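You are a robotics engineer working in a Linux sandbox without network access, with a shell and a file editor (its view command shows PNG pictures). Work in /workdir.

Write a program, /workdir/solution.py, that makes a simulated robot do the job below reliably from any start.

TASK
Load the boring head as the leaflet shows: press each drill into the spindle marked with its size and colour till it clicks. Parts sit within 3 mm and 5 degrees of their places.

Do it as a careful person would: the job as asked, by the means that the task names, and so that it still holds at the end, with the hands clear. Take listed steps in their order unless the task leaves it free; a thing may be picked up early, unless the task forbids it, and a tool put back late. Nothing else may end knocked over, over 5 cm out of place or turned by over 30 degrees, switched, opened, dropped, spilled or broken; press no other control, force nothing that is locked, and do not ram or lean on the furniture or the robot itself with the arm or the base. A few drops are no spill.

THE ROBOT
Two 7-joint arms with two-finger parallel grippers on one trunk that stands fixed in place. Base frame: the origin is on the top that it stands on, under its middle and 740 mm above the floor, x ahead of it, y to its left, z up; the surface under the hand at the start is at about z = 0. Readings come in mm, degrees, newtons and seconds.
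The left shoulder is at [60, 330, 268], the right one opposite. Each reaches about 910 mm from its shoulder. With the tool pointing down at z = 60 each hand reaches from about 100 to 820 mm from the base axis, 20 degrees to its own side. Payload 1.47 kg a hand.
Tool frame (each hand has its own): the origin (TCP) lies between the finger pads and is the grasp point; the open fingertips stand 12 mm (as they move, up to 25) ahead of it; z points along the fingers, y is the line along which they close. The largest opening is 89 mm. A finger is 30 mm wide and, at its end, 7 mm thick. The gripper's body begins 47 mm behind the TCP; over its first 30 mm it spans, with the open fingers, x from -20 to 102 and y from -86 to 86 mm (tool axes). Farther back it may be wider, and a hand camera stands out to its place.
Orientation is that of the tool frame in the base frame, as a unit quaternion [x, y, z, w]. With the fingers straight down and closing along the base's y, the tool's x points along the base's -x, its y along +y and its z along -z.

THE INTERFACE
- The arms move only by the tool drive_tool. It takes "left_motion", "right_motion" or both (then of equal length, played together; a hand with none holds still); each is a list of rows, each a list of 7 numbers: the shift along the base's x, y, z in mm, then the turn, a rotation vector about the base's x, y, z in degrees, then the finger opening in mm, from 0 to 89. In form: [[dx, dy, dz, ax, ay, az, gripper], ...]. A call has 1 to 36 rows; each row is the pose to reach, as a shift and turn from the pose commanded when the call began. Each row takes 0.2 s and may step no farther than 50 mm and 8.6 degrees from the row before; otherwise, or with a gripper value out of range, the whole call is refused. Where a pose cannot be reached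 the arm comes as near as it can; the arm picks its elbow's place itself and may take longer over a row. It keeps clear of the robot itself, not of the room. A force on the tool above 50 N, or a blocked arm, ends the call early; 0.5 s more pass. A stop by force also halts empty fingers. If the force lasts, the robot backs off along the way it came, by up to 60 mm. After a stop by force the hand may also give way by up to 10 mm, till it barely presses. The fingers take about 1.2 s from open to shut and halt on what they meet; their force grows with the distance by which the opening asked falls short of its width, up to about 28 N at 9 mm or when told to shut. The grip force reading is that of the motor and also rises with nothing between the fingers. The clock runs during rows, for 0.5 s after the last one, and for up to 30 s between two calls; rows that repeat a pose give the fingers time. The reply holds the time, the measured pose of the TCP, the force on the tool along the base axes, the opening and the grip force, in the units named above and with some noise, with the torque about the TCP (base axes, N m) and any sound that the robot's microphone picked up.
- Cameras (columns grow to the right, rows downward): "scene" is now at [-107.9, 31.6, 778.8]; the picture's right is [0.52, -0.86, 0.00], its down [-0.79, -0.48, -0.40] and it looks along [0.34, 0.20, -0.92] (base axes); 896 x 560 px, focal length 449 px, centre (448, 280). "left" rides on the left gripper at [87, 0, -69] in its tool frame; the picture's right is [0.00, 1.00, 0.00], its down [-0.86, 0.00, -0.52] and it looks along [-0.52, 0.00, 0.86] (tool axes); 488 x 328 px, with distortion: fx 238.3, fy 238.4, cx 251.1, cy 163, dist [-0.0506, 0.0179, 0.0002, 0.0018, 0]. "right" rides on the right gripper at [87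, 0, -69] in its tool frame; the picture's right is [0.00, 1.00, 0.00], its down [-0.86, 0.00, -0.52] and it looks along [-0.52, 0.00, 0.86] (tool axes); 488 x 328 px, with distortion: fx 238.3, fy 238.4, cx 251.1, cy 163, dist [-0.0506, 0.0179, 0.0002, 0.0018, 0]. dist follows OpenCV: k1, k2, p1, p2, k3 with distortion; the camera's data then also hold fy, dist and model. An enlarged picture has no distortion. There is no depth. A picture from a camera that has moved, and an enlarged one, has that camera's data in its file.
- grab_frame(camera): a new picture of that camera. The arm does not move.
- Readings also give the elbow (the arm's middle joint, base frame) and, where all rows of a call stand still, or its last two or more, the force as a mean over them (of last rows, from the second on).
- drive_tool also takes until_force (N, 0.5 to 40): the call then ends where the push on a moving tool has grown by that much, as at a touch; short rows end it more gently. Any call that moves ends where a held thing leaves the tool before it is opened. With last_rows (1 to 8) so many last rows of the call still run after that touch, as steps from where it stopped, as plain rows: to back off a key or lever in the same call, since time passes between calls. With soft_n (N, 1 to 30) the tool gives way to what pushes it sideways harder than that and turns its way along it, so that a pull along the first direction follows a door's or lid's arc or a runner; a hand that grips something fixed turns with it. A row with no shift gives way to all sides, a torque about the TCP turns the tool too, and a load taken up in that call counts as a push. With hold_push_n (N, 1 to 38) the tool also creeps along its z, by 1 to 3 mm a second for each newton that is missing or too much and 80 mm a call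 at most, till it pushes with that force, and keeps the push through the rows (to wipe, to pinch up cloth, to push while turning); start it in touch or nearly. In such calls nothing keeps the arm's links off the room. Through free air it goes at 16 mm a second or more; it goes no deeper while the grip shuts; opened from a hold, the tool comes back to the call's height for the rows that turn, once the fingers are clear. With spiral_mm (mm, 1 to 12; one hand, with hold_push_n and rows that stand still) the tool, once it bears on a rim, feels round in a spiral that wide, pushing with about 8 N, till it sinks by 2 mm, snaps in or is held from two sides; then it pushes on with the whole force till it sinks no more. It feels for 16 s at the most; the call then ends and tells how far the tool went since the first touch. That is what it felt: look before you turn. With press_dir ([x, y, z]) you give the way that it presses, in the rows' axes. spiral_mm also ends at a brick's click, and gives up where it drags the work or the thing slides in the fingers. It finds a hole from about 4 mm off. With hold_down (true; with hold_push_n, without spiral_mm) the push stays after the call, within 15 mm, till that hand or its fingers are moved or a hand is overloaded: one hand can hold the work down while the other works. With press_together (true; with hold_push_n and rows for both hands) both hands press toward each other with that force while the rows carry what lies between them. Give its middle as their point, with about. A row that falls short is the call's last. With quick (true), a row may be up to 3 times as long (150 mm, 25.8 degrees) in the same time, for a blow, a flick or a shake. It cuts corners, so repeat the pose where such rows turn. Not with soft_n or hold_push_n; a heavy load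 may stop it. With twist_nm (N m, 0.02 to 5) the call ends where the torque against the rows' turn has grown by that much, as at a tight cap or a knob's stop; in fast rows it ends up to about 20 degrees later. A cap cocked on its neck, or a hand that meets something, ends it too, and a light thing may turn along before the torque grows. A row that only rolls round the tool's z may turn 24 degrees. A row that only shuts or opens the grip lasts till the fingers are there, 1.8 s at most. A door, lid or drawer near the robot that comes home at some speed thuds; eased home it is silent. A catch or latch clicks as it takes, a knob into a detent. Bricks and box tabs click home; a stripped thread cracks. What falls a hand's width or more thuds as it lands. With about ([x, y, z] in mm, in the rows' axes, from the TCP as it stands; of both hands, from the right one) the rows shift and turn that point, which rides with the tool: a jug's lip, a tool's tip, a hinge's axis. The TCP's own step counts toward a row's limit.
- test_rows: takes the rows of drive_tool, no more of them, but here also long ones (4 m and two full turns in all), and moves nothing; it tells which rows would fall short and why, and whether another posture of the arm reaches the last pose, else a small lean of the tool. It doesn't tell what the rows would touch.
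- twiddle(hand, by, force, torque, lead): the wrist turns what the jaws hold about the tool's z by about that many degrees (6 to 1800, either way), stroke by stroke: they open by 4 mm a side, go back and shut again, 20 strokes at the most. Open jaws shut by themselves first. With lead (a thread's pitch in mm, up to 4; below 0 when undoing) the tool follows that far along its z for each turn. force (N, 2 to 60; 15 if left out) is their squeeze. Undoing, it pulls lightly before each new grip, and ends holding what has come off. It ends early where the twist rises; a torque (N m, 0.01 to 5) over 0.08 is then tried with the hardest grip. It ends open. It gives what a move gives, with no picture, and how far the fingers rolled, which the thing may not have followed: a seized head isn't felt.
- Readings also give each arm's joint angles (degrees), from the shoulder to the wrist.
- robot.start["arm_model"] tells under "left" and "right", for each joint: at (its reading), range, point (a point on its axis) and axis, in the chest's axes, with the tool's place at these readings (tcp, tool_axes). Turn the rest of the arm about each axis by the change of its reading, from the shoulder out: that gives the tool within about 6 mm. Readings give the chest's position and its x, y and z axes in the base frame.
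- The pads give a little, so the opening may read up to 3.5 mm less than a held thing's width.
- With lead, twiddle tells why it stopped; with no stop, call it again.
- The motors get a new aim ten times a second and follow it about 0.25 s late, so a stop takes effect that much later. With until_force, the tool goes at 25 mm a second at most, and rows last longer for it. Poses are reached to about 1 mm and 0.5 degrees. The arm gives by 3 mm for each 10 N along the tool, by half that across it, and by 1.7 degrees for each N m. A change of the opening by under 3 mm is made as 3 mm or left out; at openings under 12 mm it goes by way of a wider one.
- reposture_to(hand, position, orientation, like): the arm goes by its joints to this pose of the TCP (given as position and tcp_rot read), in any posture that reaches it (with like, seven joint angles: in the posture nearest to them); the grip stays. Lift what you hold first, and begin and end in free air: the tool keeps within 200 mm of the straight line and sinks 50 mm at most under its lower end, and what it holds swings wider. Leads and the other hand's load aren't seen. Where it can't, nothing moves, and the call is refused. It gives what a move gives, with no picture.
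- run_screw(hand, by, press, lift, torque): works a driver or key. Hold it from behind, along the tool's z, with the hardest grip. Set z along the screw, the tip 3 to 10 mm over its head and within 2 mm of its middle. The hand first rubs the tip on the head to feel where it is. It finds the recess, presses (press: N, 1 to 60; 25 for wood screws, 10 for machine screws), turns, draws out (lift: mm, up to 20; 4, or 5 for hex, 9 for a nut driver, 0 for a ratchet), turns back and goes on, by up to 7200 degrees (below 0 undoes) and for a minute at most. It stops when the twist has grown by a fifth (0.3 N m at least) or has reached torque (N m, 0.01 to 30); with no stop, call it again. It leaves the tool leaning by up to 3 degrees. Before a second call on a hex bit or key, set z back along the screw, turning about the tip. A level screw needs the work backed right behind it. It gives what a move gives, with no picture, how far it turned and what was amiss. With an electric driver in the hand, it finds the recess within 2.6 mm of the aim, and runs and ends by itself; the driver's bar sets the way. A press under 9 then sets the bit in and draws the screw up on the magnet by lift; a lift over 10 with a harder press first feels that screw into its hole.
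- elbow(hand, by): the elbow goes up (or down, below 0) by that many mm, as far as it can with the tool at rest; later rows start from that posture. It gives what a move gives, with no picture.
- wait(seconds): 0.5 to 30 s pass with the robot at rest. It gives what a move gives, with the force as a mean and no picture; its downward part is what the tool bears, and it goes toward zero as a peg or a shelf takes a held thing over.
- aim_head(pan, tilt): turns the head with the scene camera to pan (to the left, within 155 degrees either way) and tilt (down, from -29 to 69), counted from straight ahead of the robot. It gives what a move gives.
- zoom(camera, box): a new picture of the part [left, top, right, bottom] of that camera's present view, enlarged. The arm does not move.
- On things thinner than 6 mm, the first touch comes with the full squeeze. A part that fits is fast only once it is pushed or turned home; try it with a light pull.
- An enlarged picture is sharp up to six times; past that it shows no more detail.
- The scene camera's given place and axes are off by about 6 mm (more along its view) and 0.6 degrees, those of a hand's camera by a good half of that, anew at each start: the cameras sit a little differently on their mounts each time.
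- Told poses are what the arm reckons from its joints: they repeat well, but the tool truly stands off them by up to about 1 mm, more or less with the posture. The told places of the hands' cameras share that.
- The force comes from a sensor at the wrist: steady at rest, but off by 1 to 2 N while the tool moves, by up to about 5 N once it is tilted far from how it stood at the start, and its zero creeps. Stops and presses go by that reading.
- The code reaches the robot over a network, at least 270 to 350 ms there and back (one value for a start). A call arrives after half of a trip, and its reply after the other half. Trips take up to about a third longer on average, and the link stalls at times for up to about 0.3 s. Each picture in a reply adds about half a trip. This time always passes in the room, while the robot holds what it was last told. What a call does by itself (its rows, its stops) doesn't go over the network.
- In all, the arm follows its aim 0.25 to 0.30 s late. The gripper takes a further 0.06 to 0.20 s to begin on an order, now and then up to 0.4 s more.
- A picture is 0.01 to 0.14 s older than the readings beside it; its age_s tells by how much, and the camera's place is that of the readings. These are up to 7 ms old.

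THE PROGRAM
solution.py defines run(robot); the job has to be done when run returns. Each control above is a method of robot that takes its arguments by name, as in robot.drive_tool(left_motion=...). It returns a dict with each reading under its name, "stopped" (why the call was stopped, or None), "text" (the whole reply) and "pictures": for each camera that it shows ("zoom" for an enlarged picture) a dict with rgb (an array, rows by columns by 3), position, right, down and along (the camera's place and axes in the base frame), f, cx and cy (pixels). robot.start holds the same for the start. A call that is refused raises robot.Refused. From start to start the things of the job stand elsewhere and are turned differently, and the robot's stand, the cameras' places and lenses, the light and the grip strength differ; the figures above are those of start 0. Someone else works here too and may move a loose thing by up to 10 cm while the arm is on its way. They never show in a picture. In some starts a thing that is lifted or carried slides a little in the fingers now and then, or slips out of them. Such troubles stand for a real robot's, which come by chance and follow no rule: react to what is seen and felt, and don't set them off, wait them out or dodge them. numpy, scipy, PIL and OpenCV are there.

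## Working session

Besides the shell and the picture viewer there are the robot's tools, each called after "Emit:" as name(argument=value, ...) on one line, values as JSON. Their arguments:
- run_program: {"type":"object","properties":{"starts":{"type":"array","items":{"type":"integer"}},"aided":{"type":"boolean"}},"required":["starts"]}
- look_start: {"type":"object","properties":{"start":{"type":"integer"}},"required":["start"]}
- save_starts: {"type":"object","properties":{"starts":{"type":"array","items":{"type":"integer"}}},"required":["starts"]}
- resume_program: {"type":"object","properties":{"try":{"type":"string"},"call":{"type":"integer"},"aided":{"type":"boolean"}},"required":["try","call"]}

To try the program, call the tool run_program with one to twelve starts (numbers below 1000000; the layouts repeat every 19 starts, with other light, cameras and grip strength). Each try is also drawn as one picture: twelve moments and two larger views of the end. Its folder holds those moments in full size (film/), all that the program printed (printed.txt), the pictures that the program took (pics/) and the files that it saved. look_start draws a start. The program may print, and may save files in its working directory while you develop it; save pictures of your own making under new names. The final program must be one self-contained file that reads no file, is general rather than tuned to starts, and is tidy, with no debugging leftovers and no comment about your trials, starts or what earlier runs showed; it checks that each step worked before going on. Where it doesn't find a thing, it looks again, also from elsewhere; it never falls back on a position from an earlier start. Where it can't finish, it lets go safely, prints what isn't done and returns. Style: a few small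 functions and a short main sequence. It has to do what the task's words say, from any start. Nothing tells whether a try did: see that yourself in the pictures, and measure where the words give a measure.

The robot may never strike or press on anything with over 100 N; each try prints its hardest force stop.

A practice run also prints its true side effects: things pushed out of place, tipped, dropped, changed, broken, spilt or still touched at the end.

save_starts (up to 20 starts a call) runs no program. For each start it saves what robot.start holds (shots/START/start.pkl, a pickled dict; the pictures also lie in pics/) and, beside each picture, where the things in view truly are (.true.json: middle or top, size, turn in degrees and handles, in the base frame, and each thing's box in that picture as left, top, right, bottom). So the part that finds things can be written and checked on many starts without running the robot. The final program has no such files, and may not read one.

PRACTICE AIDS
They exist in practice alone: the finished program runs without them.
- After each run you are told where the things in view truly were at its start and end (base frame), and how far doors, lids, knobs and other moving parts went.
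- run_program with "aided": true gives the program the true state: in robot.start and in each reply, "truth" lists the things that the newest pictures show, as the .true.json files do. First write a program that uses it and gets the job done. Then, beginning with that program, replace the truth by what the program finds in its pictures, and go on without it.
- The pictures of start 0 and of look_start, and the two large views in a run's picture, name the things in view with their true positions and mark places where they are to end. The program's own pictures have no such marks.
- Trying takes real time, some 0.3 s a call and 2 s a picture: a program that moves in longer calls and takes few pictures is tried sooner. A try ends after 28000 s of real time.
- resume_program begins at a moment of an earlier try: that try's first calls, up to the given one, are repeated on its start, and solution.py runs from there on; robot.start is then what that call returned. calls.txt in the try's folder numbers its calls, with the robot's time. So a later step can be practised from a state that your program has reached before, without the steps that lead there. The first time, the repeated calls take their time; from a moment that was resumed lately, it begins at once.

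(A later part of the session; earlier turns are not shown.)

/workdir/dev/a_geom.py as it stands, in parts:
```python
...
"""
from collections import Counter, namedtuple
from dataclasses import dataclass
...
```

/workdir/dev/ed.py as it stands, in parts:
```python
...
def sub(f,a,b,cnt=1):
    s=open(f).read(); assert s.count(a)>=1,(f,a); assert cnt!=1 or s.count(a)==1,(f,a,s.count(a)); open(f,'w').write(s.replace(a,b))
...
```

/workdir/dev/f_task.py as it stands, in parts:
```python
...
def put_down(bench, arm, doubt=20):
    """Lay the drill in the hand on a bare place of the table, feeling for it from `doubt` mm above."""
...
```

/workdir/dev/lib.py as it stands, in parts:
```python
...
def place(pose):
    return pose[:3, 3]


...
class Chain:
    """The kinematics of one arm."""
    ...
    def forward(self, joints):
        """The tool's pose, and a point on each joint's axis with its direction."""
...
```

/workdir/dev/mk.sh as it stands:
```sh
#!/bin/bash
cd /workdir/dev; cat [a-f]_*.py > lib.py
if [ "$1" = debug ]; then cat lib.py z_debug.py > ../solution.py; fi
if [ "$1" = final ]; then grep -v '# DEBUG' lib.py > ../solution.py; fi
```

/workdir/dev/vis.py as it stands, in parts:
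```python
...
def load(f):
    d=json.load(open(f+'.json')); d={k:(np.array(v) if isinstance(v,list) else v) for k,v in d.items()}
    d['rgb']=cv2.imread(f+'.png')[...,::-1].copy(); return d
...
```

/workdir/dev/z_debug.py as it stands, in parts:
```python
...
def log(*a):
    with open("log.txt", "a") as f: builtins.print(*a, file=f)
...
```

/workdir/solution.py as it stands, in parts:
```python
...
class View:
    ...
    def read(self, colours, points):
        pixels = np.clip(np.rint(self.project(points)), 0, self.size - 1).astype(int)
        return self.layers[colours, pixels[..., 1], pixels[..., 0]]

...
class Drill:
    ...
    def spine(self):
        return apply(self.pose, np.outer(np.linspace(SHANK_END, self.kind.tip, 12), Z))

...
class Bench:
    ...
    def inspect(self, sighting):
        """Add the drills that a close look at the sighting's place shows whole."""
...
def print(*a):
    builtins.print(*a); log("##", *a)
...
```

```bash
cd /workdir/dev && cat f_task.py z_debug.py ed.py
```

```text
# ---------------------------------------------------------------- the job

def confirm(drill, views, spread, solids=()):
    """Set the drill's pose to where the views show it."""
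    before = drill.pose  # DEBUG
    drill.pose = fit(drill.outline, drill.pose, views, spread, (5, 3, 1.5, 0.7), solids)
    log("  confirm", drill.kind.name, step_between(BASE, inv(before) @ drill.pose), round(drill.likeness(views, solids, 0.6), 2)); snap(views, drill)  # DEBUG
    if drill.likeness(views, solids, 0.6) < 0.6:
        raise Setback(f"the {drill.kind.name} is not where it was expected")


def take(arm, drill, pose, width):
    """Move the open fingers round the drill and shut them on it."""
    arm.move(pose, stride=5, until_force=6)
    arm.grip(0)
    log("  took", arm.side, arm.width, width)  # DEBUG
    if not -4 < arm.width - width < 2.5:
        raise Setback(f"the {arm.side} hand got no proper hold of the {drill.kind.name}")
    arm.note(drill)


def pick(bench, arm, drill, grips, least=1):
    """Lift the drill with the best of the grips that the arm can reach; False if it reaches none."""
    grips = ranked(grips, bench.solids(without=drill), least)
    if grips:
        arm.other.park(bench.solids())
        arm.grip(36)
    grip = next((grip for turn_over, grip in product((False, True), grips[:60])
                 if arm.come_over(grip.pose, bench.solids(), turn_over=turn_over)), None)
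    if grip is None:
        return False
    log("pick", arm.side, drill.kind.name, place(drill.pose), grip.width, grip.opening, "tilt", round(angle(axis(grip.pose), -Z)), "room", round(clearance(grip.pose, grip.opening, TRUNK + bench.solids(drill), 4), 1))  # DEBUG
    hold = inv(drill.pose) @ grip.pose
    arm.grip(grip.opening)
    arm.move(grip.pose @ shift(z=-75))
    spread = [2, 2, 0, 0, 0, 0] if drill.upright else [0, 2, 2, 4, 0, 0]
    confirm(drill, [arm.photo(drill.spine().mean(0), 55)], spread, bench.supports())
    take(arm, drill, drill.pose @ hold, grip.width)
    bench.loose.remove(drill)
    for rise, stride in ((30, 6), (50, 15)):
        arm.line(shift(z=rise) @ arm.aim, stride)
        arm.held()
    return True


def put_down(bench, arm, doubt=20):
    """Lay the drill in the hand on a bare place of the table, feeling for it from `doubt` mm above."""
    kind = arm.held().kind
    hold = inv(frame(place(arm.load.pose), axis(arm.load.pose), 0.5 * X - Z))
    by_tip = axis(arm.load.pose)[2] < -0.9
    pitch, height = (30, 18.5) if by_tip else (kind.resting_pitch, 10.5)
    arm.other.park(bench.solids())
    spots = bench.bare[distances(bench.bare, bench.solids()) > 60][:40]
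    for turn_over, spot in product((False, True), sorted(spots, key=lambda spot: norm(spot - place(arm.pose)))):
        poses = [frame(spot + height * Z, heading(yaw), Z) @ turn(Y, pitch) @ hold for yaw in range(0, 360, 45)]
        for pose in sorted(poses, key=arm.turn_to):
            if (clearance(pose, 90, TRUNK + bench.solids()) > 10
                    and arm.travel(shift(z=110) @ pose, bench.solids(), then=pose, turn_over=turn_over)):
                arm.move(shift(z=doubt) @ pose)
                arm.line(shift(z=-3) @ pose, stride=2, until_force=4)
                drill = arm.held()
                log("put down", place(drill.pose))  # DEBUG
                arm.release()
                arm.line(shift(z=130) @ arm.pose, stride=20)
                return drill
    raise Setback(f"there is no place to lay down the {kind.name}")


def hand_over(bench):
    """Pass the drill from the right hand, which has its shank, to the left."""
    left, right, solids = bench.left, bench.right, bench.solids()
    for station in ([290, -70, 160], [270, 0, 220], [270, -60, 260], [230, -40, 300], [320, -60, 330]):
        if not right.travel(frame(station, Y + Z, Z) @ inv(right.load.pose), solids, 25):
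            continue
        drill, camera_side = right.held(), right.pose[:3, 1] * -np.sign(right.pose[0, 1])
        grip = tip_grip(drill, camera_side)
        before = grip.pose @ shift(z=-80)
        left.grip(70)
        if left.travel(before @ shift(x=70), solids + drill.solids(), then=grip.pose):
            break
    else:
        raise Setback("the hands found no place to meet")
    right.held()
    views = [left.photo(apply(drill.pose, 15 * Z), 45)]
    left.move(before)
    views.append(left.photo(apply(drill.pose, 15 * Z), 45))
    confirm(drill, views, [3, 1, 3, 0.5, 6, 0])
    right.note(drill)
    left.grip(grip.opening)
    take(left, drill, tip_grip(drill, camera_side).pose, grip.width)
    right.release()
    right.move(shift(*(-30 * axis(drill.pose))) @ right.pose @ shift(z=-70), stride=15)
    right.park(solids)


def move_aside(bench, drill, least):
    """Lay the drill in the open with either hand; False if neither gets a grip on it."""
    grips = list(tip_grips(drill) if drill.upright else any_grips(drill))
    for arm in (bench.right, bench.left):
        if pick(bench, arm, drill, grips, least):
            bench.inspect(put_down(bench, arm).spine())
            return True
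    return False


def fetch(bench, kind):
    """Get a drill of that kind into the left hand, with its shank pointing out."""
    for _ in range(5):
        drills = sorted((drill for drill in bench.loose if drill.kind is kind), key=lambda drill: not drill.upright)
        if not drills:
            raise Setback(f"no {kind.name} was found")
        for drill in drills:
            if drill.upright and pick(bench, bench.left, drill, tip_grips(drill)):
                return
            if not drill.upright and pick(bench, bench.right, drill, shank_grips(drill), 2):
                return hand_over(bench)
        beside = [other for other in bench.loose if other not in drills
                  and distances(other.spine(), drills[0].solids()).min() < 40]
        if not any(move_aside(bench, drill, least) for least in (1, -1.5) for drill in drills + beside):
            break
    raise Setback(f"the fingers found no room round the {kind.name}")


def push_till_click(arm, lowest, most_force):
    """Push down in small steps, as far as that height and that force allow."""
    for _ in range(16):
        if arm.heard_click or place(arm.pose)[2] < lowest or arm.reply[arm.side + "_ft_force"][2] > most_force:
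            break
        arm.line(shift(z=-1.5) @ arm.aim)
    log("  push", arm.heard_click, round(place(arm.pose)[2] - lowest, 1), arm.reply[arm.side + "_ft_force"])  # DEBUG
    arm.line(shift(z=0.3 * max(0, arm.reply[arm.side + "_ft_force"][2])) @ arm.aim)


def over_spindle(bench, seated):
    """Bring the left hand over a seat, the fingers across the row of spindles."""
    bench.right.park(bench.solids())
    for side in (-1, 1):
        grip = tip_grip(seated, side * bench.head[:3, 1])
        if bench.left.come_over(grip.pose, bench.solids(), heights=(110,)):
            return grip
    raise Setback("the left hand found no way to the spindle")


def insert(bench, number):
    """Feel the drill in the left hand into the spindle, push it down and let go."""
    arm = bench.left
    seated = Drill(arm.load.kind, bench.head @ shift(*(SPINDLES[number] + COLLAR * Z)))
    over_spindle(bench, seated)
    drill = arm.held()
    drill.pose = frame(place(drill.pose), axis(drill.pose), arm.pose[:3, 0])
    confirm(drill, [arm.photo(apply(drill.pose, 15 * Z), 40, blockers=[])], [0.3, 0.3, 3, 0.5, 1, 0])
    goal = frame(place(seated.pose), Z, drill.pose[:3, 0]) @ inv(drill.pose) @ arm.pose
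    shank = -SHANK_END - COLLAR
    arm.move(shift(z=shank + 8) @ goal)
    arm.heard_click = False
    arm.line(goal, stride=1.5, until_force=6)
    log("  insert", number, "left over", place(arm.pose) - place(goal), arm.reply["left_ft_force"])  # DEBUG
    if place(arm.pose)[2] - place(goal)[2] > shank - 5:
        arm.line(arm.aim, rest=10, hold_push_n=10, spiral_mm=6)
    if place(arm.held().pose)[2] - place(seated.pose)[2] > shank - 7:
        raise Setback(f"the {drill.kind.name} did not go into its spindle")
    push_till_click(arm, place(goal)[2] - 4, 30)
    bench.inserted[number] = seated
    arm.release()
    arm.move(shift(z=80) @ goal, stride=15)


def press_home(bench, seated):
    """Press with shut fingers on a twist drill's collar, or on top of a borer."""
    arm, kind = bench.left, seated.kind
    arm.grip(36)
    pose = over_spindle(bench, seated).pose
    shoulder = kind.tip if kind.cutter > SHANK_RADIUS else COLLAR
    pose[2, 3] = place(seated.pose)[2] + shoulder + fingertips(5)
    arm.move(shift(z=16) @ pose)
    arm.grip(0)
    arm.line(pose, stride=1.5, until_force=6)
    push_till_click(arm, place(pose)[2] - 4, 40)
    arm.grip(36)
    arm.move(shift(z=75) @ pose, stride=15)


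def is_home(bench, seated):
    """Whether the drill clicked, or is seen to bear on its spindle."""
    seen = Drill(seated.kind, seated.pose)
    confirm(seen, [bench.left.photo(apply(seated.pose, 15 * Z), 45)], [0.2, 0.2, 5, 0, 0, 0])
    return bench.left.heard_click


def free_hands(bench):
    """Draw both hands back from the work and lay down what they hold."""
    for arm in (bench.left, bench.right):
        if arm.opening == 0:
            arm.line(arm.aim, rest=5)
            if arm.load is None or arm.width < 2:
                arm.release()
        if arm.room(arm.joints, [TABLE, *bench.solids(), *arm.other.solids()]) < 70:
            arm.line(arm.pose @ shift(z=-90), stride=15)
    for arm in (bench.left, bench.right):
        if arm.load:
            arm.load_width = arm.width
            put_down(bench, arm, doubt=60)


def get_ready(bench):
    """Move the arms to the sides and find how their cameras sit."""
    for arm in (bench.left, bench.right):
        x, _, z = place(arm.pose)
        arm.line(shift(min(0, 350 - x), 0, 380 - z) @ arm.pose)
    for arm in (bench.left, bench.right):
        arm.park([])
        for _ in range(4):
            if arm.calibrate():
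                break
            log("recalibrate", arm.side)  # DEBUG
            arm.line(shift(15, 0, 10) @ arm.pose @ turn(Y, -10), rest=2)


def load_spindle(bench, number, kind):
    """Carry out one step of the leaflet, starting afresh after a setback; True if it is done."""
    for attempt in range(6):
        try:
            if attempt or not bench.loose:
                free_hands(bench)
                bench.survey()
            if number not in bench.inserted:
                fetch(bench, kind)
                insert(bench, number)
            if not bench.left.heard_click:
                press_home(bench, bench.inserted[number])
            if is_home(bench, bench.inserted[number]):
                return True
        except Setback as setback:
            print(f"Spindle {number + 1}: {setback}.")
    return False


def run(robot):
    bench = Bench(robot)
    get_ready(bench)
    steps = list(LEAFLET)
    while steps and load_spindle(bench, *steps[0]):
        steps.pop(0)
    try:
        free_hands(bench)
        for arm in (bench.left, bench.right):
            arm.park(bench.solids())
    except Setback as setback:
        print(f"At the end, {setback}.")
    for number, kind in steps:
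        print(f"Not done: the {kind.name} is not home in spindle {number + 1}.")
    if not steps:
        print("All seven drills are home.")


import sys, builtins
np.set_printoptions(precision=1, suppress=True, linewidth=200, legacy='1.25')
_n = [0]
def yaw(T): return round(np.degrees(np.arctan2(T[1, 0], T[0, 0])), 1)
def log(*a):
    with open("log.txt", "a") as f: builtins.print(*a, file=f)
def print(*a):
    builtins.print(*a); log("##", *a)
def trace(arm, k):
    r = arm.reply
    extra = [l for l in r['text'].split('\n') if l and not l.startswith(('left_', 'right_', 'chest', 'head pan', 'time', 'stops so far')) and 'joints allow' not in l]
    if extra or r['stopped'] or k.get('off', 0) > 10 or k.get('err', 0) > 2:
        log("    t", r['time'], arm.side, place(arm.pose), 'F', r[arm.side + '_ft_force'], 'w', arm.width, {a: b for a, b in k.items() if 'motion' not in a}, 'STOP' if r['stopped'] else '', [e.split('; the commanded')[0][:200] for e in extra])
def snap(views, drill):
    ims = []
    for v in views:
        im = v.picture['rgb'].copy()
        for u in v.project(moved(drill.pose, drill.outline(apply(inv(drill.pose), place(v.pose))))[:, :3]):
            cv2.circle(im, tuple(int(round(a * 8)) for a in np.clip(u, -999, 3000)), 8, (0, 255, 0), -1, cv2.LINE_AA, 3)
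        _n[0] += 1; cv2.putText(im, str(_n[0]), (5, 20), 0, .7, (255, 255, 0), 2); cv2.imwrite(f"c{_n[0]:03d}.jpg", im[..., ::-1])
    log("    pic", _n[0])
import re
def sub(f,a,b,cnt=1):
    s=open(f).read(); assert s.count(a)>=1,(f,a); assert cnt!=1 or s.count(a)==1,(f,a,s.count(a)); open(f,'w').write(s.replace(a,b))
def fn(f,name,new):
    """replace a def/class (any indent) by new text"""
    s=open(f).read(); ms=list(re.finditer(r'^( *)(def|class) '+name+r'\b',s,re.M)); assert len(ms)==1,(name,len(ms)); m=ms[0]; ind=len(m.group(1))
    e=re.compile(r'\n+(?= {0,%d}[^ \n)])|\n*\Z'%ind).search(s,m.end())
    open(f,'w').write(s[:m.start()]+(new.strip('\n')+s[e.start():] if new else s[e.end():]))
```

```bash
cd /workdir/dev && cat > chk.py <<'E'
import ast,sys,builtins,symtable
src=open(sys.argv[1]).read()
top=symtable.symtable(src,'x','exec')
defined={s.get_name() for s in top.get_symbols() if s.is_assigned() or s.is_imported() or s.is_namespace()}
used=set()
def walk(t):
    for s in t.get_symbols():
        if s.is_referenced() and (s.is_global() or t is top):
            used.add(s.get_name())
            if s.get_name() not in defined and not hasattr(builtins,s.get_name()): print('UNDEFINED',s.get_name(),'in',t.get_name())
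        if t.get_type()=='function' and s.is_local() and not s.is_referenced() and s.get_name() not in('_','.0','self','eye') and not any(s.get_name() in [q.get_name() for q in c.get_symbols()] for c in t.get_children()): print('unused local',s.get_name(),t.get_name())
    for c in t.get_children(): walk(c)
walk(top)
print('unused globals',defined-used)
tree=ast.parse(src)
attrs={n.attr for n in ast.walk(tree) if isinstance(n,ast.Attribute) and isinstance(n.ctx,ast.Load)}
for c in ast.walk(tree):
    if isinstance(c,ast.ClassDef):
        for f in c.body:
            if isinstance(f,ast.FunctionDef) and f.name not in attrs and f.name!='__init__': print('unused method',c.name,f.name)
print('lines',src.count('\n'),'longest',max(map(len,src.split('\n'))))
E
python3 - <<'E'
from ed import *
sub('a_geom.py','from collections import','import re\nfrom collections import')
sub('f_task.py','bench.inspect(put_down(bench, arm).spine())','bench.inspect(put_down(bench, arm))')
E
./mk.sh debug; python3 chk.py ../solution.py
```

```text
unused local origin hidden
unused local rays hidden
unused local spacing skin
unused local pose finger_solids
unused local face finger_solids
unused local parts finger_solids
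unused local spacing hand_points
unused local outward straight
unused local colour straight
unused local low flanks
unused local high flanks
unused local colour flanks
unused local count flanks
unused local edges finger_outline
unused local shape fit
unused local solids fit
unused local shape search
unused local toward_eye search
unused local solids likeness
unused local slack likeness
unused local reach solids
unused local lean viewpoints
unused local without solids
unused local drill tip_grips
unused local hold put_down
unused local pitch put_down
unused local height put_down
unused local ims snap
unused globals {'run'}
lines 1272 longest 243
```

Emit:
run_program(starts=[57,58,65,70])

```text
start 57: the program ran to its end; ended at 548 s after 222 calls; force stops 0; side effects: none; picture: runs/015_start57/film.png
truly, at the start (base frame, mm): thick drill middle [198.0, 16.0, 55.0], turned -89.0 degrees; thin drill middle [346.0, 58.0, 10.0], turned -125.0 degrees; thin drill middle [171.0, -115.0, 10.0], turned -79.0 degrees; thin drill middle [331.0, -63.0, 10.0], turned 4.0 degrees; thick drill middle [253.0, 42.0, 55.0], turned -89.0 degrees; cam borer middle [305.0, 119.0, 10.0], turned 76.0 degrees; hinge borer middle [107.0, -73.0, 13.0], turned 14.0 degrees; boring head leaflet middle [513.0, 134.0, 133.0], turned -93.0 degrees; torch middle [490.0, -280.0, 22.0], turned -110.0 degrees; drill block middle [226.0, -9.0, 15.0], turned -89.0 degrees; chuck box middle [610.0, -210.0, 25.0], turned -86.0 degrees; stop pin box middle [610.0, 530.0, 23.0], turned -95.0 degrees
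truly, at the end (base frame, mm): thick drill middle [343.0, -157.0, 10.0], turned 134.0 degrees; thin drill middle [346.0, 58.0, 10.0], turned -125.0 degrees; thin drill middle [171.0, -115.0, 10.0], turned -79.0 degrees; thin drill middle [331.0, -63.0, 10.0], turned 4.0 degrees; thick drill middle [220.0, 386.0, 114.0], turned -90.0 degrees; cam borer middle [305.0, 119.0, 10.0], turned 76.0 degrees; hinge borer middle [107.0, -73.0, 13.0], turned 14.0 degrees; torch middle [490.0, -280.0, 22.0], turned -110.0 degrees; folding rule middle [450.0, 670.0, 17.0], turned -78.0 degrees; boring head leaflet middle [513.0, 134.0, 133.0], turned -93.0 degrees
Spindle 5: the left hand found no way to the spindle.
Spindle 5: the left hand was stopped on its way.
Spindle 5: the left hand found no way to the spindle.
Spindle 5: the left hand found no way to the spindle.
Spindle 5: the black 8 mm drill slipped in the left hand.
Spindle 5: the left hand found no way to the spindle.
Not done: the black 8 mm drill is not home in spindle 5.
Not done: the red 5 mm drill is not home in spindle 2.
Not done: the red 5 mm drill is not home in spindle 4.
Not done: the black 5 mm drill is not home in spindle 3.
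Not done: the red 15 mm borer is not home in spindle 6.
Not done: the black 35 mm borer is not home in spindle 7.

start 58: the program ran to its end; ended at 723 s after 291 calls; force stops 0; side effects: none; picture: runs/015_start58/film.png
truly, at the start (base frame, mm): thick drill middle [211.0, -96.0, 55.0], turned -76.0 degrees; thin drill middle [340.0, -195.0, 10.0], turned -145.0 degrees; thin drill middle [188.0, 40.0, 18.0], turned 4.0 degrees; thin drill middle [217.0, -250.0, 10.0], turned -9.0 degrees; thick drill middle [258.0, -58.0, 55.0], turned -76.0 degrees; cam borer middle [121.0, 4.0, 10.0], turned 95.0 degrees; hinge borer middle [147.0, -150.0, 13.0], turned 95.0 degrees; boring head leaflet middle [547.0, 121.0, 133.0], turned -88.0 degrees; drill block middle [244.0, -114.0, 15.0], turned -76.0 degrees; torch middle [490.0, -380.0, 22.0], turned -110.0 degrees; chuck box middle [610.0, -310.0, 25.0], turned -86.0 degrees
truly, at the end (base frame, mm): thick drill middle [361.0, 5.0, 10.0], turned -1.0 degrees; thin drill middle [340.0, -195.0, 10.0], turned -145.0 degrees; thin drill middle [188.0, 40.0, 18.0], turned 4.0 degrees; thin drill middle [217.0, -250.0, 10.0], turned -9.0 degrees; thick drill middle [339.0, -337.0, 10.0], turned 179.0 degrees; cam borer middle [121.0, 4.0, 10.0], turned 95.0 degrees; hinge borer middle [147.0, -150.0, 13.0], turned 95.0 degrees; torch middle [490.0, -380.0, 22.0], turned -110.0 degrees; folding rule middle [450.0, 570.0, 17.0], turned -78.0 degrees; stop pin box middle [610.0, 430.0, 23.0], turned -95.0 degrees; collet box middle [610.0, -460.0, 20.0], turned -97.0 degrees
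Spindle 1: the left hand found no way to the spindle.
Spindle 1: the left hand found no way to the spindle.
Spindle 1: the left hand found no way to the spindle.
Spindle 1: the left hand found no way to the spindle.
Spindle 1: the left hand found no way to the spindle.
Spindle 1: the left hand found no way to the spindle.
Not done: the black 8 mm drill is not home in spindle 1.
Not done: the black 8 mm drill is not home in spindle 5.
Not done: the red 5 mm drill is not home in spindle 2.
Not done: the red 5 mm drill is not home in spindle 4.
Not done: the black 5 mm drill is not home in spindle 3.
Not done: the red 15 mm borer is not home in spindle 6.
Not done: the black 35 mm borer is not home in spindle 7.

start 65: the program ran to its end; ended at 982 s after 377 calls; force stops 0; side effects: none; picture: runs/015_start65/film.png
truly, at the start (base frame, mm): thick drill middle [292.0, -125.0, 55.0], turned -90.0 degrees; thin drill middle [195.0, -188.0, 10.0], turned -175.0 degrees; thin drill middle [197.0, -80.0, 10.0], turned -35.0 degrees; thin drill middle [329.0, -35.0, 10.0], turned -97.0 degrees; thick drill middle [347.0, -100.0, 55.0], turned -90.0 degrees; cam borer middle [240.0, -138.0, 10.0], turned 133.0 degrees; hinge borer middle [392.0, -82.0, 13.0], turned 164.0 degrees; boring head leaflet middle [581.0, -42.0, 133.0], turned -83.0 degrees; drill block middle [320.0, -150.0, 15.0], turned -90.0 degrees; torch middle [590.0, -430.0, 22.0], turned -110.0 degrees; chuck box middle [710.0, -360.0, 25.0], turned -86.0 degrees
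truly, at the end (base frame, mm): thick drill middle [320.0, 235.0, 115.0], turned -90.0 degrees; thin drill middle [320.0, 204.0, 106.0], turned -122.0 degrees; thin drill middle [197.0, -80.0, 10.0], turned -35.0 degrees; thin drill middle [329.0, -35.0, 10.0], turned -97.0 degrees; thick drill middle [320.0, 107.0, 114.0], turned -90.0 degrees; cam borer middle [240.0, -138.0, 10.0], turned 133.0 degrees; hinge borer middle [440.0, -232.0, 13.0], turned 0.0 degrees; folding rule middle [550.0, 520.0, 17.0], turned -78.0 degrees; torch middle [590.0, -430.0, 22.0], turned -110.0 degrees; drill block middle [320.0, -150.0, 15.0], turned -90.0 degrees
Spindle 2: the right hand got no proper hold of the red 5 mm drill.
Spindle 2: the fingers found no room round the red 5 mm drill.
Spindle 4: the red 5 mm drill is not where it was expected.
Spindle 4: the red 5 mm drill is not where it was expected.
Spindle 4: the red 5 mm drill is not where it was expected.
Spindle 4: the red 5 mm drill is not where it was expected.
Spindle 4: the red 5 mm drill is not where it was expected.
Spindle 4: the red 5 mm drill is not where it was expected.
Not done: the red 5 mm drill is not home in spindle 4.
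Not done: the black 5 mm drill is not home in spindle 3.
Not done: the red 15 mm borer is not home in spindle 6.
Not done: the black 35 mm borer is not home in spindle 7.

start 70: the program ran to its end; ended at 738 s after 270 calls; force stops 0; side effects: none; picture: runs/015_start70/film.png
truly, at the start (base frame, mm): thick drill middle [142.0, -125.0, 55.0], turned -90.0 degrees; thin drill middle [142.0, -225.0, 47.0], turned 125.0 degrees; thin drill middle [252.0, -127.0, 10.0], turned 58.0 degrees; thin drill middle [115.0, -31.0, 10.0], turned 167.0 degrees; thick drill middle [197.0, -100.0, 55.0], turned -90.0 degrees; cam borer middle [186.0, -290.0, 10.0], turned -24.0 degrees; hinge borer middle [35.0, -179.0, 13.0], turned 32.0 degrees; boring head leaflet middle [482.0, 26.0, 133.0], turned -87.0 degrees; torch middle [440.0, -430.0, 22.0], turned -110.0 degrees; collet box middle [560.0, -510.0, 20.0], turned -97.0 degrees; chuck box middle [560.0, -360.0, 25.0], turned -86.0 degrees; drill block middle [170.0, -150.0, 15.0], turned -90.0 degrees; duct tape middle [540.0, -770.0, 24.0], turned -90.0 degrees
truly, at the end (base frame, mm): thick drill middle [383.0, -355.0, 10.0], turned 3.0 degrees; thin drill middle [142.0, -225.0, 47.0], turned 125.0 degrees; thin drill middle [252.0, -127.0, 10.0], turned 58.0 degrees; thin drill middle [115.0, -31.0, 10.0], turned 167.0 degrees; thick drill middle [319.0, -14.0, 10.0], turned 180.0 degrees; cam borer middle [186.0, -290.0, 10.0], turned -24.0 degrees; hinge borer middle [35.0, -179.0, 13.0], turned 32.0 degrees; folding rule middle [400.0, 520.0, 17.0], turned -78.0 degrees; torch middle [440.0, -430.0, 22.0], turned -110.0 degrees; stop pin box middle [560.0, 380.0, 23.0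], turned -95.0 degrees; chuck box middle [560.0, -360.0, 25.0], turned -86.0 degrees; steel parts dish middle [530.0, 560.0, 21.0], turned -90.0 degrees; collet box middle [560.0, -510.0, 20.0], turned -97.0 degrees; drill block middle [170.0, -150.0, 15.0], turned -90.0 degrees
Spindle 1: the left hand found no way to the spindle.
Spindle 1: the left hand found no way to the spindle.
Spindle 1: the left hand found no way to the spindle.
Spindle 1: the left hand found no way to the spindle.
Spindle 1: the left hand found no way to the spindle.
Spindle 1: the left hand found no way to the spindle.
Not done: the black 8 mm drill is not home in spindle 1.
Not done: the black 8 mm drill is not home in spindle 5.
Not done: the red 5 mm drill is not home in spindle 2.
Not done: the red 5 mm drill is not home in spindle 4.
Not done: the black 5 mm drill is not home in spindle 3.
Not done: the red 15 mm borer is not home in spindle 6.
Not done: the black 35 mm borer is not home in spindle 7.
```

```bash
cd /workdir/runs; cut -c1-330 015_start57/log.txt | head -90
```

```text
    go left 7.0 [289.6 440.  330.2] 1 [ 12 -71 -24 149 -23  80  -1]
    go right 12.0 [ 290.  -440.4  330.1] 1 [ 12 -71 -24 149 -23  79  -1]
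    go left 37.9 [213.5 245.3 226.9] 1 [ -4 -48  26 151  13  94 160]
head [220.1 290.2   0.1] -0.2 [(1.0, 1.0), (1.0, 1.0)]
    go left 51.5 [290.4 440.2 330.4] 1 [ 12 -71 -24 149 -23  80  -1]
    go right 55.4 [215.4  39.2 165.5] 1 [ 48 -13  27 143 -19  45  88]
block [225.8  -8.4   0. ] 0.8 [(0.91103846, 0.9758064516129032), (0.86187494, 0.967741935483871)]
wide [('black 35 ', 1.11, [105.0, -61.0, 9.0]), ('red 15 mm', 1.0, [313.0, 115.0, 9.0]), ('red 5 mm ', 0.99, [342.0, 53.0, 10.0]), ('red 5 mm ', 0.96, [336.0, -62.0, 12.0]), ('black 5 m', 0.95, [172.0, -121.0, 11.0]), ('black 8 m', 0.92, [253.0, 42.0, 40.0]), ('black 8 m', 0.86, [198.0, 16.0, 40.0]), ('black 35 ', 0.68, [610.0, 
    go right 72.6 [ 141.5 -104.4  152.1] 1 [  86  -29  -25  154    0   69 -144]
  seen black 35 mm borer 1.09 [107.3 -72.9  12.9] [ 0.2 -1.   0.1] True
  seen black 5 mm drill 0.96 [ 171.3 -115.7   10.5] [-0.2  1.   0. ] True
    go right 81.4 [339.4  87.6 151.1] 1 [  51   25    2   95    7   79 -159]
  seen red 5 mm drill 1.0 [345.4  57.4  10.8] [0.6 0.8 0. ] True
  seen red 15 mm borer 1.0 [304.4 118.6  10.7] [-0.9  0.5 -0. ] True
    go right 91.5 [ 342.9 -107.5  154. ] 1 [  36   -2   -4  131   11   69 -154]
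  seen red 5 mm drill 1.0 [330.7 -62.9  10.8] [-1.  -0.1  0. ] True
  seen red 5 mm drill 0.98 [345.5  57.4  10.5] [ 0.6  0.8 -0. ] False
    go right 99.3 [210.2  -3.2 189.6] 1 [  67  -20    1  144   -5   54 -109]
  seen red 15 mm borer 0.96 [305.2 118.7   8.4] [-0.9  0.5 -0. ] True
  seen red 5 mm drill 0.94 [345.9  56.8   9. ] [ 0.6  0.8 -0. ] True
  seen red 5 mm drill 0.88 [329.9 -63.6  10.3] [-1.  -0.1  0. ] True
  seen black 8 mm drill 0.85 [252.8  41.2  54.7] [ 0. -0.  1.] True
  seen black 8 mm drill 0.79 [198.1  15.4  54.8] [ 0. -0.  1.] True
    go right 113.5 [ 290.  -439.8  330.2] 1 [ 12 -71 -24 149 -23  80   0]
    go left 118.5 [254.6  41.6 211.1] 1 [ 29 -25  25 141  11  62 -44]
pick left black 8 mm drill [252.7  41.3  40.2] 20.0 36.0 tilt 0 room 6.7
  confirm black 8 mm drill [-0. -0.  0.  0.  0.  0.] 0.81
    pic 1
  took left 20.0 20.0
    go left 140.9 [220.3 385.9 230.8] 2 [ 40 -41 -34 146 158 -72 110]
  confirm black 8 mm drill [-0.3  0.6  1.5  0.4  0.7 -0. ] 0.86
    pic 2
    t 147.7 left [220.8 386.4 125.7] F [0.3, 0.2, 0.1] w 20.0 {'until_force': 6, 'err': 5.8} STOP ['stopped in row 17 (left hand): the force on the tool changed by as much as was asked']
  insert 0 left over [0.6 0.4 5.8] [0.3, 0.2, 0.1]
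    t 150.2 left [221.  386.4 125.7] F [0.5, 3.0, 5.2] w 20.0 {'err': 3.0}  []
    t 151.5 left [221.1 386.4 124.9] F [-0.4, 3.0, 9.0] w 20.0 {'err': 3.7}  []
    t 152.8 left [221.3 386.5 124. ] F [-1.2, 2.7, 11.9] w 20.0 {'err': 4.3}  []
    t 154.0 left [221.4 386.5 123.7] F [-1.5, 2.7, 13.0] w 20.0 {'err': 5.5}  []
    t 155.3 left [221.4 386.3 120.5] F [-0.9, 2.5, 9.5] w 20.0 {'err': 3.8}  ['heard: snap']
  push True 4.6 [-0.9, 2.5, 9.5]
  confirm black 8 mm drill [ 0.8  0.1 -0.8  0.   0.  -0. ] 0.89
    pic 3
    go left 173.3 [198.6  15.  210.9] 3 [ 39 -26  25 142  12  62 -34]
pick left black 8 mm drill [198.   15.5  40.3] 20.0 36.0 tilt 0 room 6.8
  confirm black 8 mm drill [ 0.1 -0.2  0.  -0.  -0.   0. ] 0.8
    pic 4
  took left 20.0 20.0
  REFUSED left [ 39.1 -19.2  27.1 149.5  11.7  48.5 -32.7] [ 60.4 -48.    0.  131.  160.   -0.  154.4] [280.9  -6.3 581.1] it found no way there; nothing moved
  REFUSED left [  13.5  -48.1   -0.9  131.4 -105.7    1.6   36.4] [ -36.4  -40.6   35.   145.  -156.8  -71.6   73.7] [220.  258.2 231.2] it found no way there; nothing moved
  REFUSED left [  13.5  -48.1   -0.9  131.4 -105.7    1.6   36.4] [ -36.4  -40.6   35.   145.  -156.8  -71.6 -106.3] [220.  258.2 231.2] it found no way there; nothing moved
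  REFUSED left [  13.5  -48.1   -0.9  131.4 -105.7    1.6   36.4] [ 60.4 -48.    0.  131.  160.   -0.  -25.6] [280.9  -6.3 581.1] it found no way there; nothing moved
## Spindle 5: the left hand found no way to the spindle.
    go left 198.3 [ 381.6 -180.8  138.8] 1 [ 72  28   2 110 -80  59 130]
    t 199.6 left [ 381.7 -180.5   90. ] F [-0.3, 0.2, 0.1] w 0.0 {'err': 0.7} STOP ['heard: thud', 'stopped in row 3 (left hand): the held thing left the tool']
## Spindle 5: the left hand was stopped on its way.
    t 205.0 left [ 328.7 -180.5  121.1] F [-0.4, 0.1, 0.1] w 12.0 {'err': 28.6}  ['left hand out of reach, approached as far as the arm can: row 5 (row 5: the arm would meet the other arm; short by 3.0 mm and 0.0 degrees)']
    go left 210.3 [289.8 440.2 330.1] 2 [ 12 -71 -24 149 -23  80   0]
wide [('black 35 ', 1.11, [105.0, -62.0, 9.0]), ('red 15 mm', 1.0, [313.0, 115.0, 9.0]), ('red 5 mm ', 0.99, [342.0, 53.0, 11.0]), ('black 8 m', 0.99, [352.0, -147.0, 11.0]), ('red 5 mm ', 0.97, [337.0, -62.0, 12.0]), ('black 5 m', 0.97, [172.0, -121.0, 12.0]), ('black 5 m', 0.67, [233.0, 403.0, 78.0]), ('black 35 ', 0.66, [616.
    go right 230.3 [ 324.1 -102.9  152.6] 1 [ 23 -29  26 161  -5  32  52]
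  seen red 5 mm drill 1.0 [331.1 -62.4  11. ] [-1.  -0.1 -0. ] True
  seen black 8 mm drill 1.0 [ 338.5 -149.    10. ] [-1.  -0.2 -0. ] True
    go right 242.6 [ 380.3 -142.2  180.3] 1 [  56  -17  -25  141   -9   54 -151]
pick right black 8 mm drill [ 352.8 -146.8   10.5] 10.0 22.0 tilt 0 room 43.9
  confirm black 8 mm drill [ 0.  -0.3 -0.2 -0.  -0.   0. ] 0.97
    pic 5
  took right 10.0 10.0
    go right 259.0 [ 290.5 -102.6  153.7] 1 [  50  -37  -26  171   55   32 -109]
    go left 266.2 [219.5   2.1 231.8] 2 [  30  -17    1  150 -114  -42  -20]
  confirm black 8 mm drill [-0.6  0.9  0.4  0.9  1.9  0. ] 0.86
    pic 7
  took left 19.6 20.0
    go right 283.2 [ 289.2 -440.   330.8] 1 [ 12 -71 -24 149 -23  80  -1]
  REFUSED left [  30.3    4.9    2.2  138.1 -103.5  -35.7  -32. ] [ -36.4  -40.6   35.   145.  -156.8  -71.6   73.7] [220.  258.2 231.2] it found no way there; nothing moved
  REFUSED left [  30.3    4.9    2.2  138.1 -103.5  -35.7  -32. ] [ 50.9 -48.    0.  131.   53.3   0.   92.3] [351.6  68.  697. ] it found no way there; nothing moved
  REFUSED left [  30.3    4.9    2.2  138.1 -103.5  -35.7  -32. ] [ -36.4  -40.6   35.   145.  -156.8  -71.6 -106.3] [220.  258.2 231.2] it found no way there; nothing moved
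  REFUSED left [  30.3    4.9    2.2  138.1 -103.5  -35.7  -32. ] [ 50.9 -48.    0.  131.   53.3   0.  -27.7] [351.6  67.9 697. ] it found no way there; nothing moved
## Spindle 5: the left hand found no way to the spindle.
    go left 293.4 [ 319.5 -221.2  138.9] 1 [ 46  34   1 121 -59 -44  24]
put down [ 320.1 -240.1   17.3]
    go left 315.4 [289.7 439.4 329.7] 3 [-34 -61  -1 150  11  75 -36]
wide [('black 35 ', 1.11, [105.0, -62.0, 9.0]), ('black 8 m', 1.0, [321.0, -230.0, 10.0]), ('red 15 mm', 1.0, [313.0, 115.0, 9.0]), ('red 5 mm ', 0.99, [342.0, 53.0, 11.0]), ('red 5 mm ', 0.97, [336.0, -62.0, 12.0]), ('black 5 m', 0.96, [172.0, -121.0, 12.0]), ('black 35 ', 0.77, [278.0, 462.0, 11.0]), ('black 35 ', 0.66, [616.0
    go right 340.1 [ 331.6 -169.2  152.7] 1 [ 16 -33  26 162  -7  42  74]
  seen red 5 mm drill 1.0 [331.2 -62.5  10.6] [-1.  -0.1 -0. ] False
  seen black 8 mm drill 0.99 [ 321.  -216.7    9.7] [ 0.  1. -0.] True
    go right 350.9 [ 321.3 -258.6  180.4] 1 [ 41 -42 -24 158 -18  63 -59]
pick right black 8 mm drill [ 320.9 -231.2   10.2] 10.0 22.0 tilt 0 room 78.6
  confirm black 8 mm drill [ 0.  -0.2 -0.5  0.1  0.  -0. ] 0.97
    pic 8
  took right 10.0 10.0
    go right 367.5 [ 290.4 -103.   154.1] 1 [  49  -37  -25  171   56   33 -110]
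```

```bash
cd /workdir/runs; for s in 58 70; do echo == $s; grep -v '^    go\|^  seen\|pic' 015_start$s/log.txt | cut -c1-400 | head -16; done
```

```text
== 58
head [220.3 189.3   0.5] -0.2 [(1.0, 1.0), (1.0, 1.0)]
block [ 244.5 -114.5    0. ] 14.1 [(0.9311559, 1.0), (0.8317291, 0.8951612903225806)]
wide [('black 35 ', 1.13, [137.0, -153.0, 9.0]), ('red 15 mm', 1.0, [111.0, -1.0, 11.0]), ('red 5 mm ', 0.99, [337.0, -198.0, 11.0]), ('black 5 m', 0.98, [186.0, 46.0, 17.0]), ('red 5 mm ', 0.97, [225.0, -252.0, 13.0]), ('red 5 mm ', 0.94, [320.0, -191.0, 39.0]), ('black 8 m', 0.91, [258.0, -58.0, 40.0]), ('black 8 m', 0.83, [211.0, -96.0, 40.0]), ('black 35 ', 0.63, [239.0, 176.0, 78.0]), ('black
  confirm black 8 mm drill [-0.8  1.1 -0.   0.   0.  -0. ] 0.86
  took left 19.6 20.0
  REFUSED left [ 37.4   0.4  25.7 131.8  -0.6  48.  -26.4] [ 55.3 -48.    0.  131.  160.   -0.  150.4] [309.9  14.6 581.1] it found no way there; nothing moved
  REFUSED left [   4.4  -48.2   -1.1  131.5 -104.9    1.3   28.5] [ -48.6  -44.4   35.   146.7 -155.3  -73.6   60.4] [220.6 285.4 231.6] it found no way there; nothing moved
  REFUSED left [   4.4  -48.2   -1.1  131.5 -104.9    1.3   28.5] [ -48.7  -44.4   35.   146.7 -155.3  -73.6 -119.7] [220.6 285.4 231.6] it found no way there; nothing moved
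  REFUSED left [   4.4  -48.2   -1.1  131.5 -104.9    1.3   28.5] [ 55.3 -48.    0.  131.  160.   -0.  -29.5] [309.8  14.6 581.2] it found no way there; nothing moved
## Spindle 1: the left hand found no way to the spindle.
  REFUSED left [   4.5  -48.1   -1.1  131.6 -104.9    1.3   28.6] [ 59.  -48.    0.  131.    0.   97.  155.8] [175.3 138.1 375.1] it found no way there; nothing moved
  REFUSED left [   4.5  -48.1   -1.1  131.6 -104.9    1.3   28.6] [ 61.7 -48.    0.  131.    0.   97.  147. ] [166.1 132.9 375.1] it found no way there; nothing moved
  REFUSED left [   4.5  -48.1   -1.1  131.6 -104.9    1.3   28.6] [  50.7  -25.1  -25.   152.    70.4   44.7 -115.5] [359.9  38.  249.2] it found no way there; nothing moved
put down [ 440.7 -220.5   16.6]
wide [('black 35 ', 1.14, [137.0, -153.0, 10.0]), ('red 15 mm', 1.0, [111.0, -1.0, 11.0]), ('black 8 m', 0.99, [436.0, -213.0, 12.0]), ('red 5 mm ', 0.98, [225.0, -252.0, 12.0]), ('red 5 mm ', 0.97, [337.0, -198.0, 11.0]), ('black 5 m', 0.93, [185.0, 46.0, 20.0]), ('red 5 mm ', 0.92, [320.0, -191.0, 39.0]), ('black 8 m', 0.82, [211.0, -96.0, 40.0]), ('black 5 m', 0.65, [196.0, 306.0, 76.0]), ('red
  confirm black 8 mm drill [-0.5  1.2  0.   0.  -0.  -0. ] 0.76
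== 70
head [169.5 139.3  -0.4] -0.1 [(1.0, 1.0), (1.0, 0.9142857142857143)]
block [ 169.8 -149.3    0. ] 0.2 [(0.7982657, 1.0), (0.84867764, 0.9516129032258065)]
wide [('black 35 ', 1.13, [29.0, -170.0, 9.0]), ('red 5 mm ', 1.0, [107.0, -29.0, 11.0]), ('red 15 mm', 1.0, [181.0, -297.0, 10.0]), ('black 5 m', 0.98, [255.0, -120.0, 11.0]), ('black 8 m', 0.85, [197.0, -99.0, 40.0]), ('black 8 m', 0.81, [142.0, -124.0, 40.0]), ('red 5 mm ', 0.78, [143.0, -225.0, 40.0]), ('black 5 m', 0.7, [228.0, -129.0, 41.0]), ('black 8 m', 0.67, [609.0, -475.0, 12.0]), ('red
  confirm black 8 mm drill [ 0.  -0.8  0.   0.  -0.   0. ] 0.71
  took left 19.9 20.0
  REFUSED left [  13.7  -48.1    0.   131.  -107.5    0.    41.8] [ -36.5  -56.4   35.   151.6 -151.   -80.7   69.5] [169.7 235.3 230.6] it found no way there; nothing moved
  REFUSED left [  13.7  -48.1    0.   131.  -107.5    0.    41.8] [ -36.7  -56.5   35.   151.6 -151.   -80.7 -110.7] [169.7 235.3 230.6] it found no way there; nothing moved
  REFUSED left [  13.7  -48.1    0.   131.  -107.5    0.    41.8] [ 93.7 -48.    0.  131.  160.   -0.   12.1] [ 59.7 -72.  581.2] it found no way there; nothing moved
## Spindle 1: the left hand found no way to the spindle.
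  REFUSED left [  13.7  -48.     0.   131.  -107.4    0.1   41.7] [ 68.2 -48.    0.  131.    0.   97.  152.5] [143.2 122.4 375.1] it found no way there; nothing moved
  REFUSED left [  13.7  -48.     0.   131.  -107.4    0.1   41.7] [ 68.4 -48.    0.  131.    0.   97.  151.9] [142.4 122.1 375.1] it found no way there; nothing moved
  REFUSED left [  13.7  -48.     0.   131.  -107.4    0.1   41.7] [ 68.5 -48.    0.  131.    0.   97.  151.2] [142.2 122.  375.1] it found no way there; nothing moved
put down [ 360.5 -260.9   17. ]
    t 180.3 left [445.6 214.4 581.2] F [0.2, 0.0, 0.6] w 31.6 {'off': 10.10284342061584}  []
wide [('black 35 ', 1.13, [29.0, -170.0, 9.0]), ('red 15 mm', 1.0, [181.0, -297.0, 10.0]), ('red 5 mm ', 1.0, [107.0, -29.0, 11.0]), ('black 5 m', 0.99, [255.0, -120.0, 11.0]), ('black 8 m', 0.96, [358.0, -252.0, 11.0]), ('black 8 m', 0.84, [142.0, -124.0, 40.0]), ('red 5 mm ', 0.77, [143.0, -225.0, 40.0]), ('red 15 mm', 0.66, [194.0, -252.0, 39.0]), ('black 8 m', 0.6, [192.0, 141.0, 77.0])]
  TEST left hand would fall short: row 1, 2, 3, 4, 5, 6 (row 1: the arm would meet the other arm; short by 24.0 mm and 0.0 degrees; another posture of the arm reaches the last pose)
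```

```bash
cd /workdir/runs; grep -n -i 'reposture' 015_start57/calls.txt | cut -c1-260 | sed -n 9,26p; cd ../dev; python3 - <<'E'
import pickle,numpy as np
np.set_printoptions(precision=2,suppress=True)
import glob
s=pickle.load(open(glob.glob('../shots/0/start.pkl')[0],'rb'))
m=s['arm_model']['left']
for k,v in m.items(): print(k,np.array(v))
E
```

```text
33:33 99.3 s reposture_to
37:37 113.5 s reposture_to
39:39 118.5 s reposture_to
47:47 137.5 s reposture_to
48:48 140.9 s reposture_to
64:64 167.9 s reposture_to
65:65 171.1 s reposture_to
66:66 173.3 s reposture_to
74:74 190.4 s reposture_to
76:76 198.3 s reposture_to
81:81 208.3 s reposture_to
82:82 210.3 s reposture_to
86:86 230.3 s reposture_to
91:91 242.6 s reposture_to
100:100 259.0 s reposture_to
102:102 263.9 s reposture_to
103:103 266.2 s reposture_to
112:112 283.2 s reposture_to
at [  82.8   -42.86  -45.69  121.42  -29.36   91.38 -134.84]
range [[-175.  175.]
 [-116.  118.]
 [-175.  175.]
 [  -3.  181.]
 [-175.  175.]
 [ -95.  178.]
 [-175.  175.]]
point [[ 60.  330.    0. ]
 [ 60.  330.    0. ]
 [ 35.  527.7 214.8]
 [ 75.7 505.8 239.8]
 [342.8 290.8 315.4]
 [342.8 290.8 315.4]
 [396.6 237.2 218.4]]
axis [[ 0.    0.   -1.  ]
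 [ 0.99  0.13  0.  ]
 [ 0.09 -0.67 -0.73]
 [ 0.63  0.61 -0.49]
 [-0.71  0.71 -0.02]
 [ 0.71  0.71  0.  ]
 [-0.   -0.    1.  ]]
slides [False False False False False False False]
tcp [397.  237.7  68.6]
tool_axes [[-1. -0. -0.]
 [-0.  1.  0.]
 [ 0.  0. -1.]]
```

View /workdir/runs/015_start57/film.png

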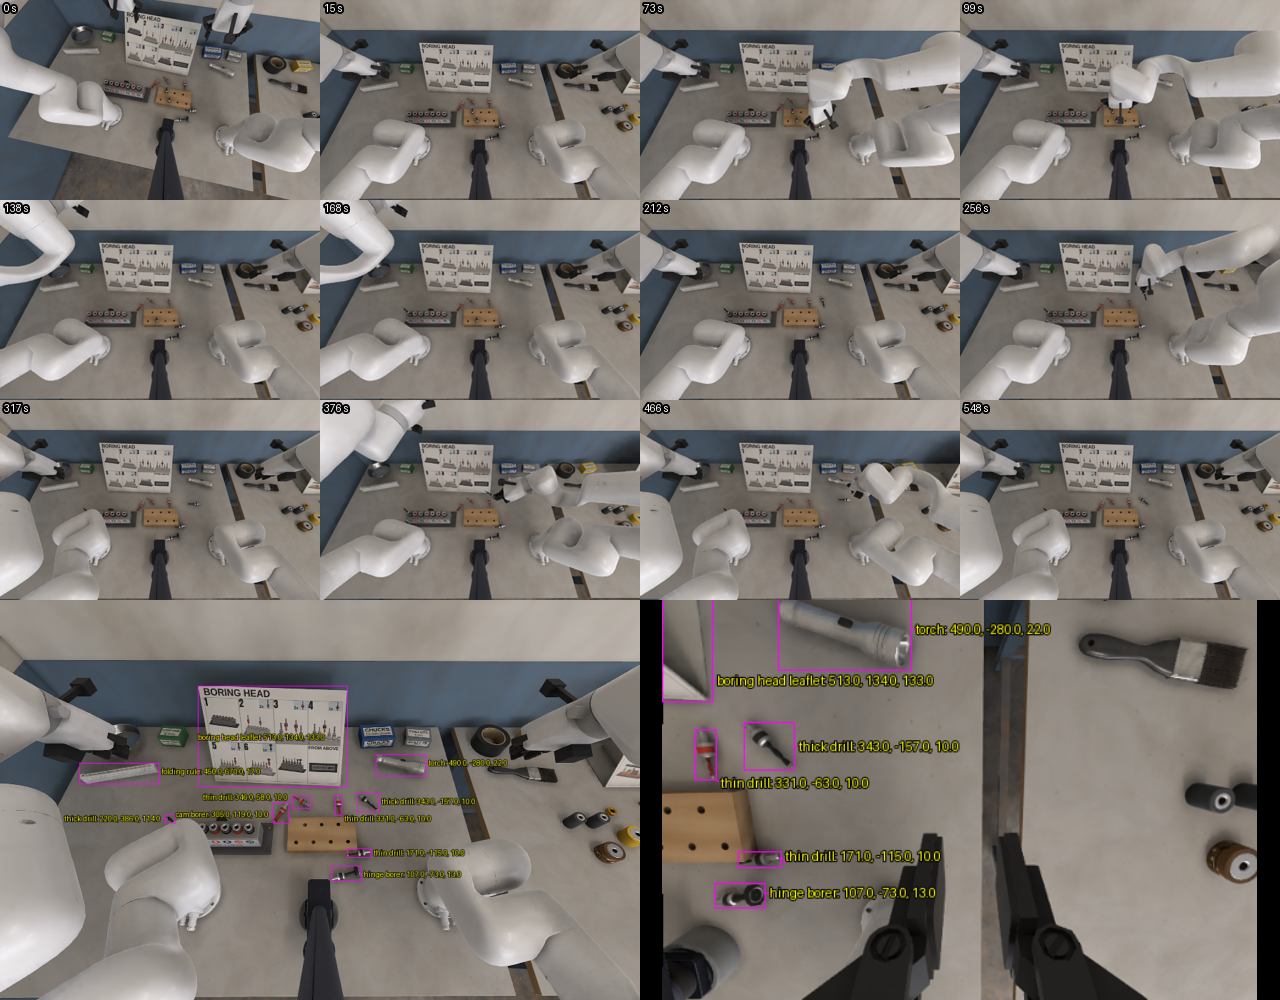

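```bash
cd /workdir/dev; python3 - <<'E'
import pickle,numpy as np,json
s=pickle.load(open('../shots/0/start.pkl','rb'))
open('model.txt','w').write("MODEL="+repr(dict(arm_model=json.loads(json.dumps(s['arm_model'],default=lambda a:np.array(a).tolist())),**{'chest position':list(s['chest position'])}))+"\n")
E
cat > exp.py <<'E'
def run(robot):
    ch=Chain(MODEL,'left')
    st={'r':robot.start}
    J=lambda: np.array(st['r']['left_joint angles'])
    def go(j,like=True):
        goal=ch.forward(np.array(j,float))[0]
        try:
            k=dict(like=list(map(float,j))) if like else {}
            st['r']=robot.reposture_to(hand='left',position=place(goal).tolist(),orientation=Rotation.from_matrix(goal[:3,:3]).as_quat().tolist(),**k)
            log('ok',np.array(j),'->',J(),place(goal),st['r']['time'],st['r']['left_grip_width'],st['r']['stopped']);return True
        except robot.Refused as e:
            log('REF',np.array(j),place(goal),e);return False
    log(list(robot.start.keys()))
    j0=J();log(j0)
    for end in ([-36.4,-40.6,35,145,-156.8,-71.6,73.7],[60.4,-48,0,131,160,0,-25.6],[59,-48,0,131,0,97,155.8]):
        log('TARGET',end)
        if go(end): go(j0); continue
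        done=[]
        for j in np.linspace(j0,end,9)[1:]:
            if go(j): done.append(j)
        log('back')
        for j in done[::-1][2::3]: go(j)
        go(j0)
E
cat lib.py z_debug.py model.txt exp.py > ../solution.py
```

```text
(no output)
```

Emit:
resume_program(try="015_start57", call=74)

```text
start 57: the program ran to its end; ended at 244 s after 36 calls; force stops 0; side effects: bh drill1 is still touched; picture: runs/016_start57/film.png
truly, at the start (base frame, mm): thick drill middle [198.0, 16.0, 55.0], turned -89.0 degrees; thin drill middle [346.0, 58.0, 10.0], turned -125.0 degrees; thin drill middle [171.0, -115.0, 10.0], turned -79.0 degrees; thin drill middle [331.0, -63.0, 10.0], turned 4.0 degrees; thick drill middle [253.0, 42.0, 55.0], turned -89.0 degrees; cam borer middle [305.0, 119.0, 10.0], turned 76.0 degrees; hinge borer middle [107.0, -73.0, 13.0], turned 14.0 degrees; boring head leaflet middle [513.0, 134.0, 133.0], turned -93.0 degrees; torch middle [490.0, -280.0, 22.0], turned -110.0 degrees; drill block middle [226.0, -9.0, 15.0], turned -89.0 degrees; chuck box middle [610.0, -210.0, 25.0], turned -86.0 degrees; stop pin box middle [610.0, 530.0, 23.0], turned -95.0 degrees
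truly, at the end (base frame, mm): thin drill middle [346.0, 58.0, 10.0], turned -125.0 degrees; thin drill middle [171.0, -115.0, 10.0], turned -79.0 degrees; thin drill middle [331.0, -63.0, 10.0], turned 4.0 degrees; thick drill middle [220.0, 386.0, 114.0], turned -90.0 degrees; cam borer middle [305.0, 119.0, 10.0], turned 76.0 degrees; hinge borer middle [107.0, -73.0, 13.0], turned 14.0 degrees; torch middle [490.0, -280.0, 22.0], turned -110.0 degrees
```

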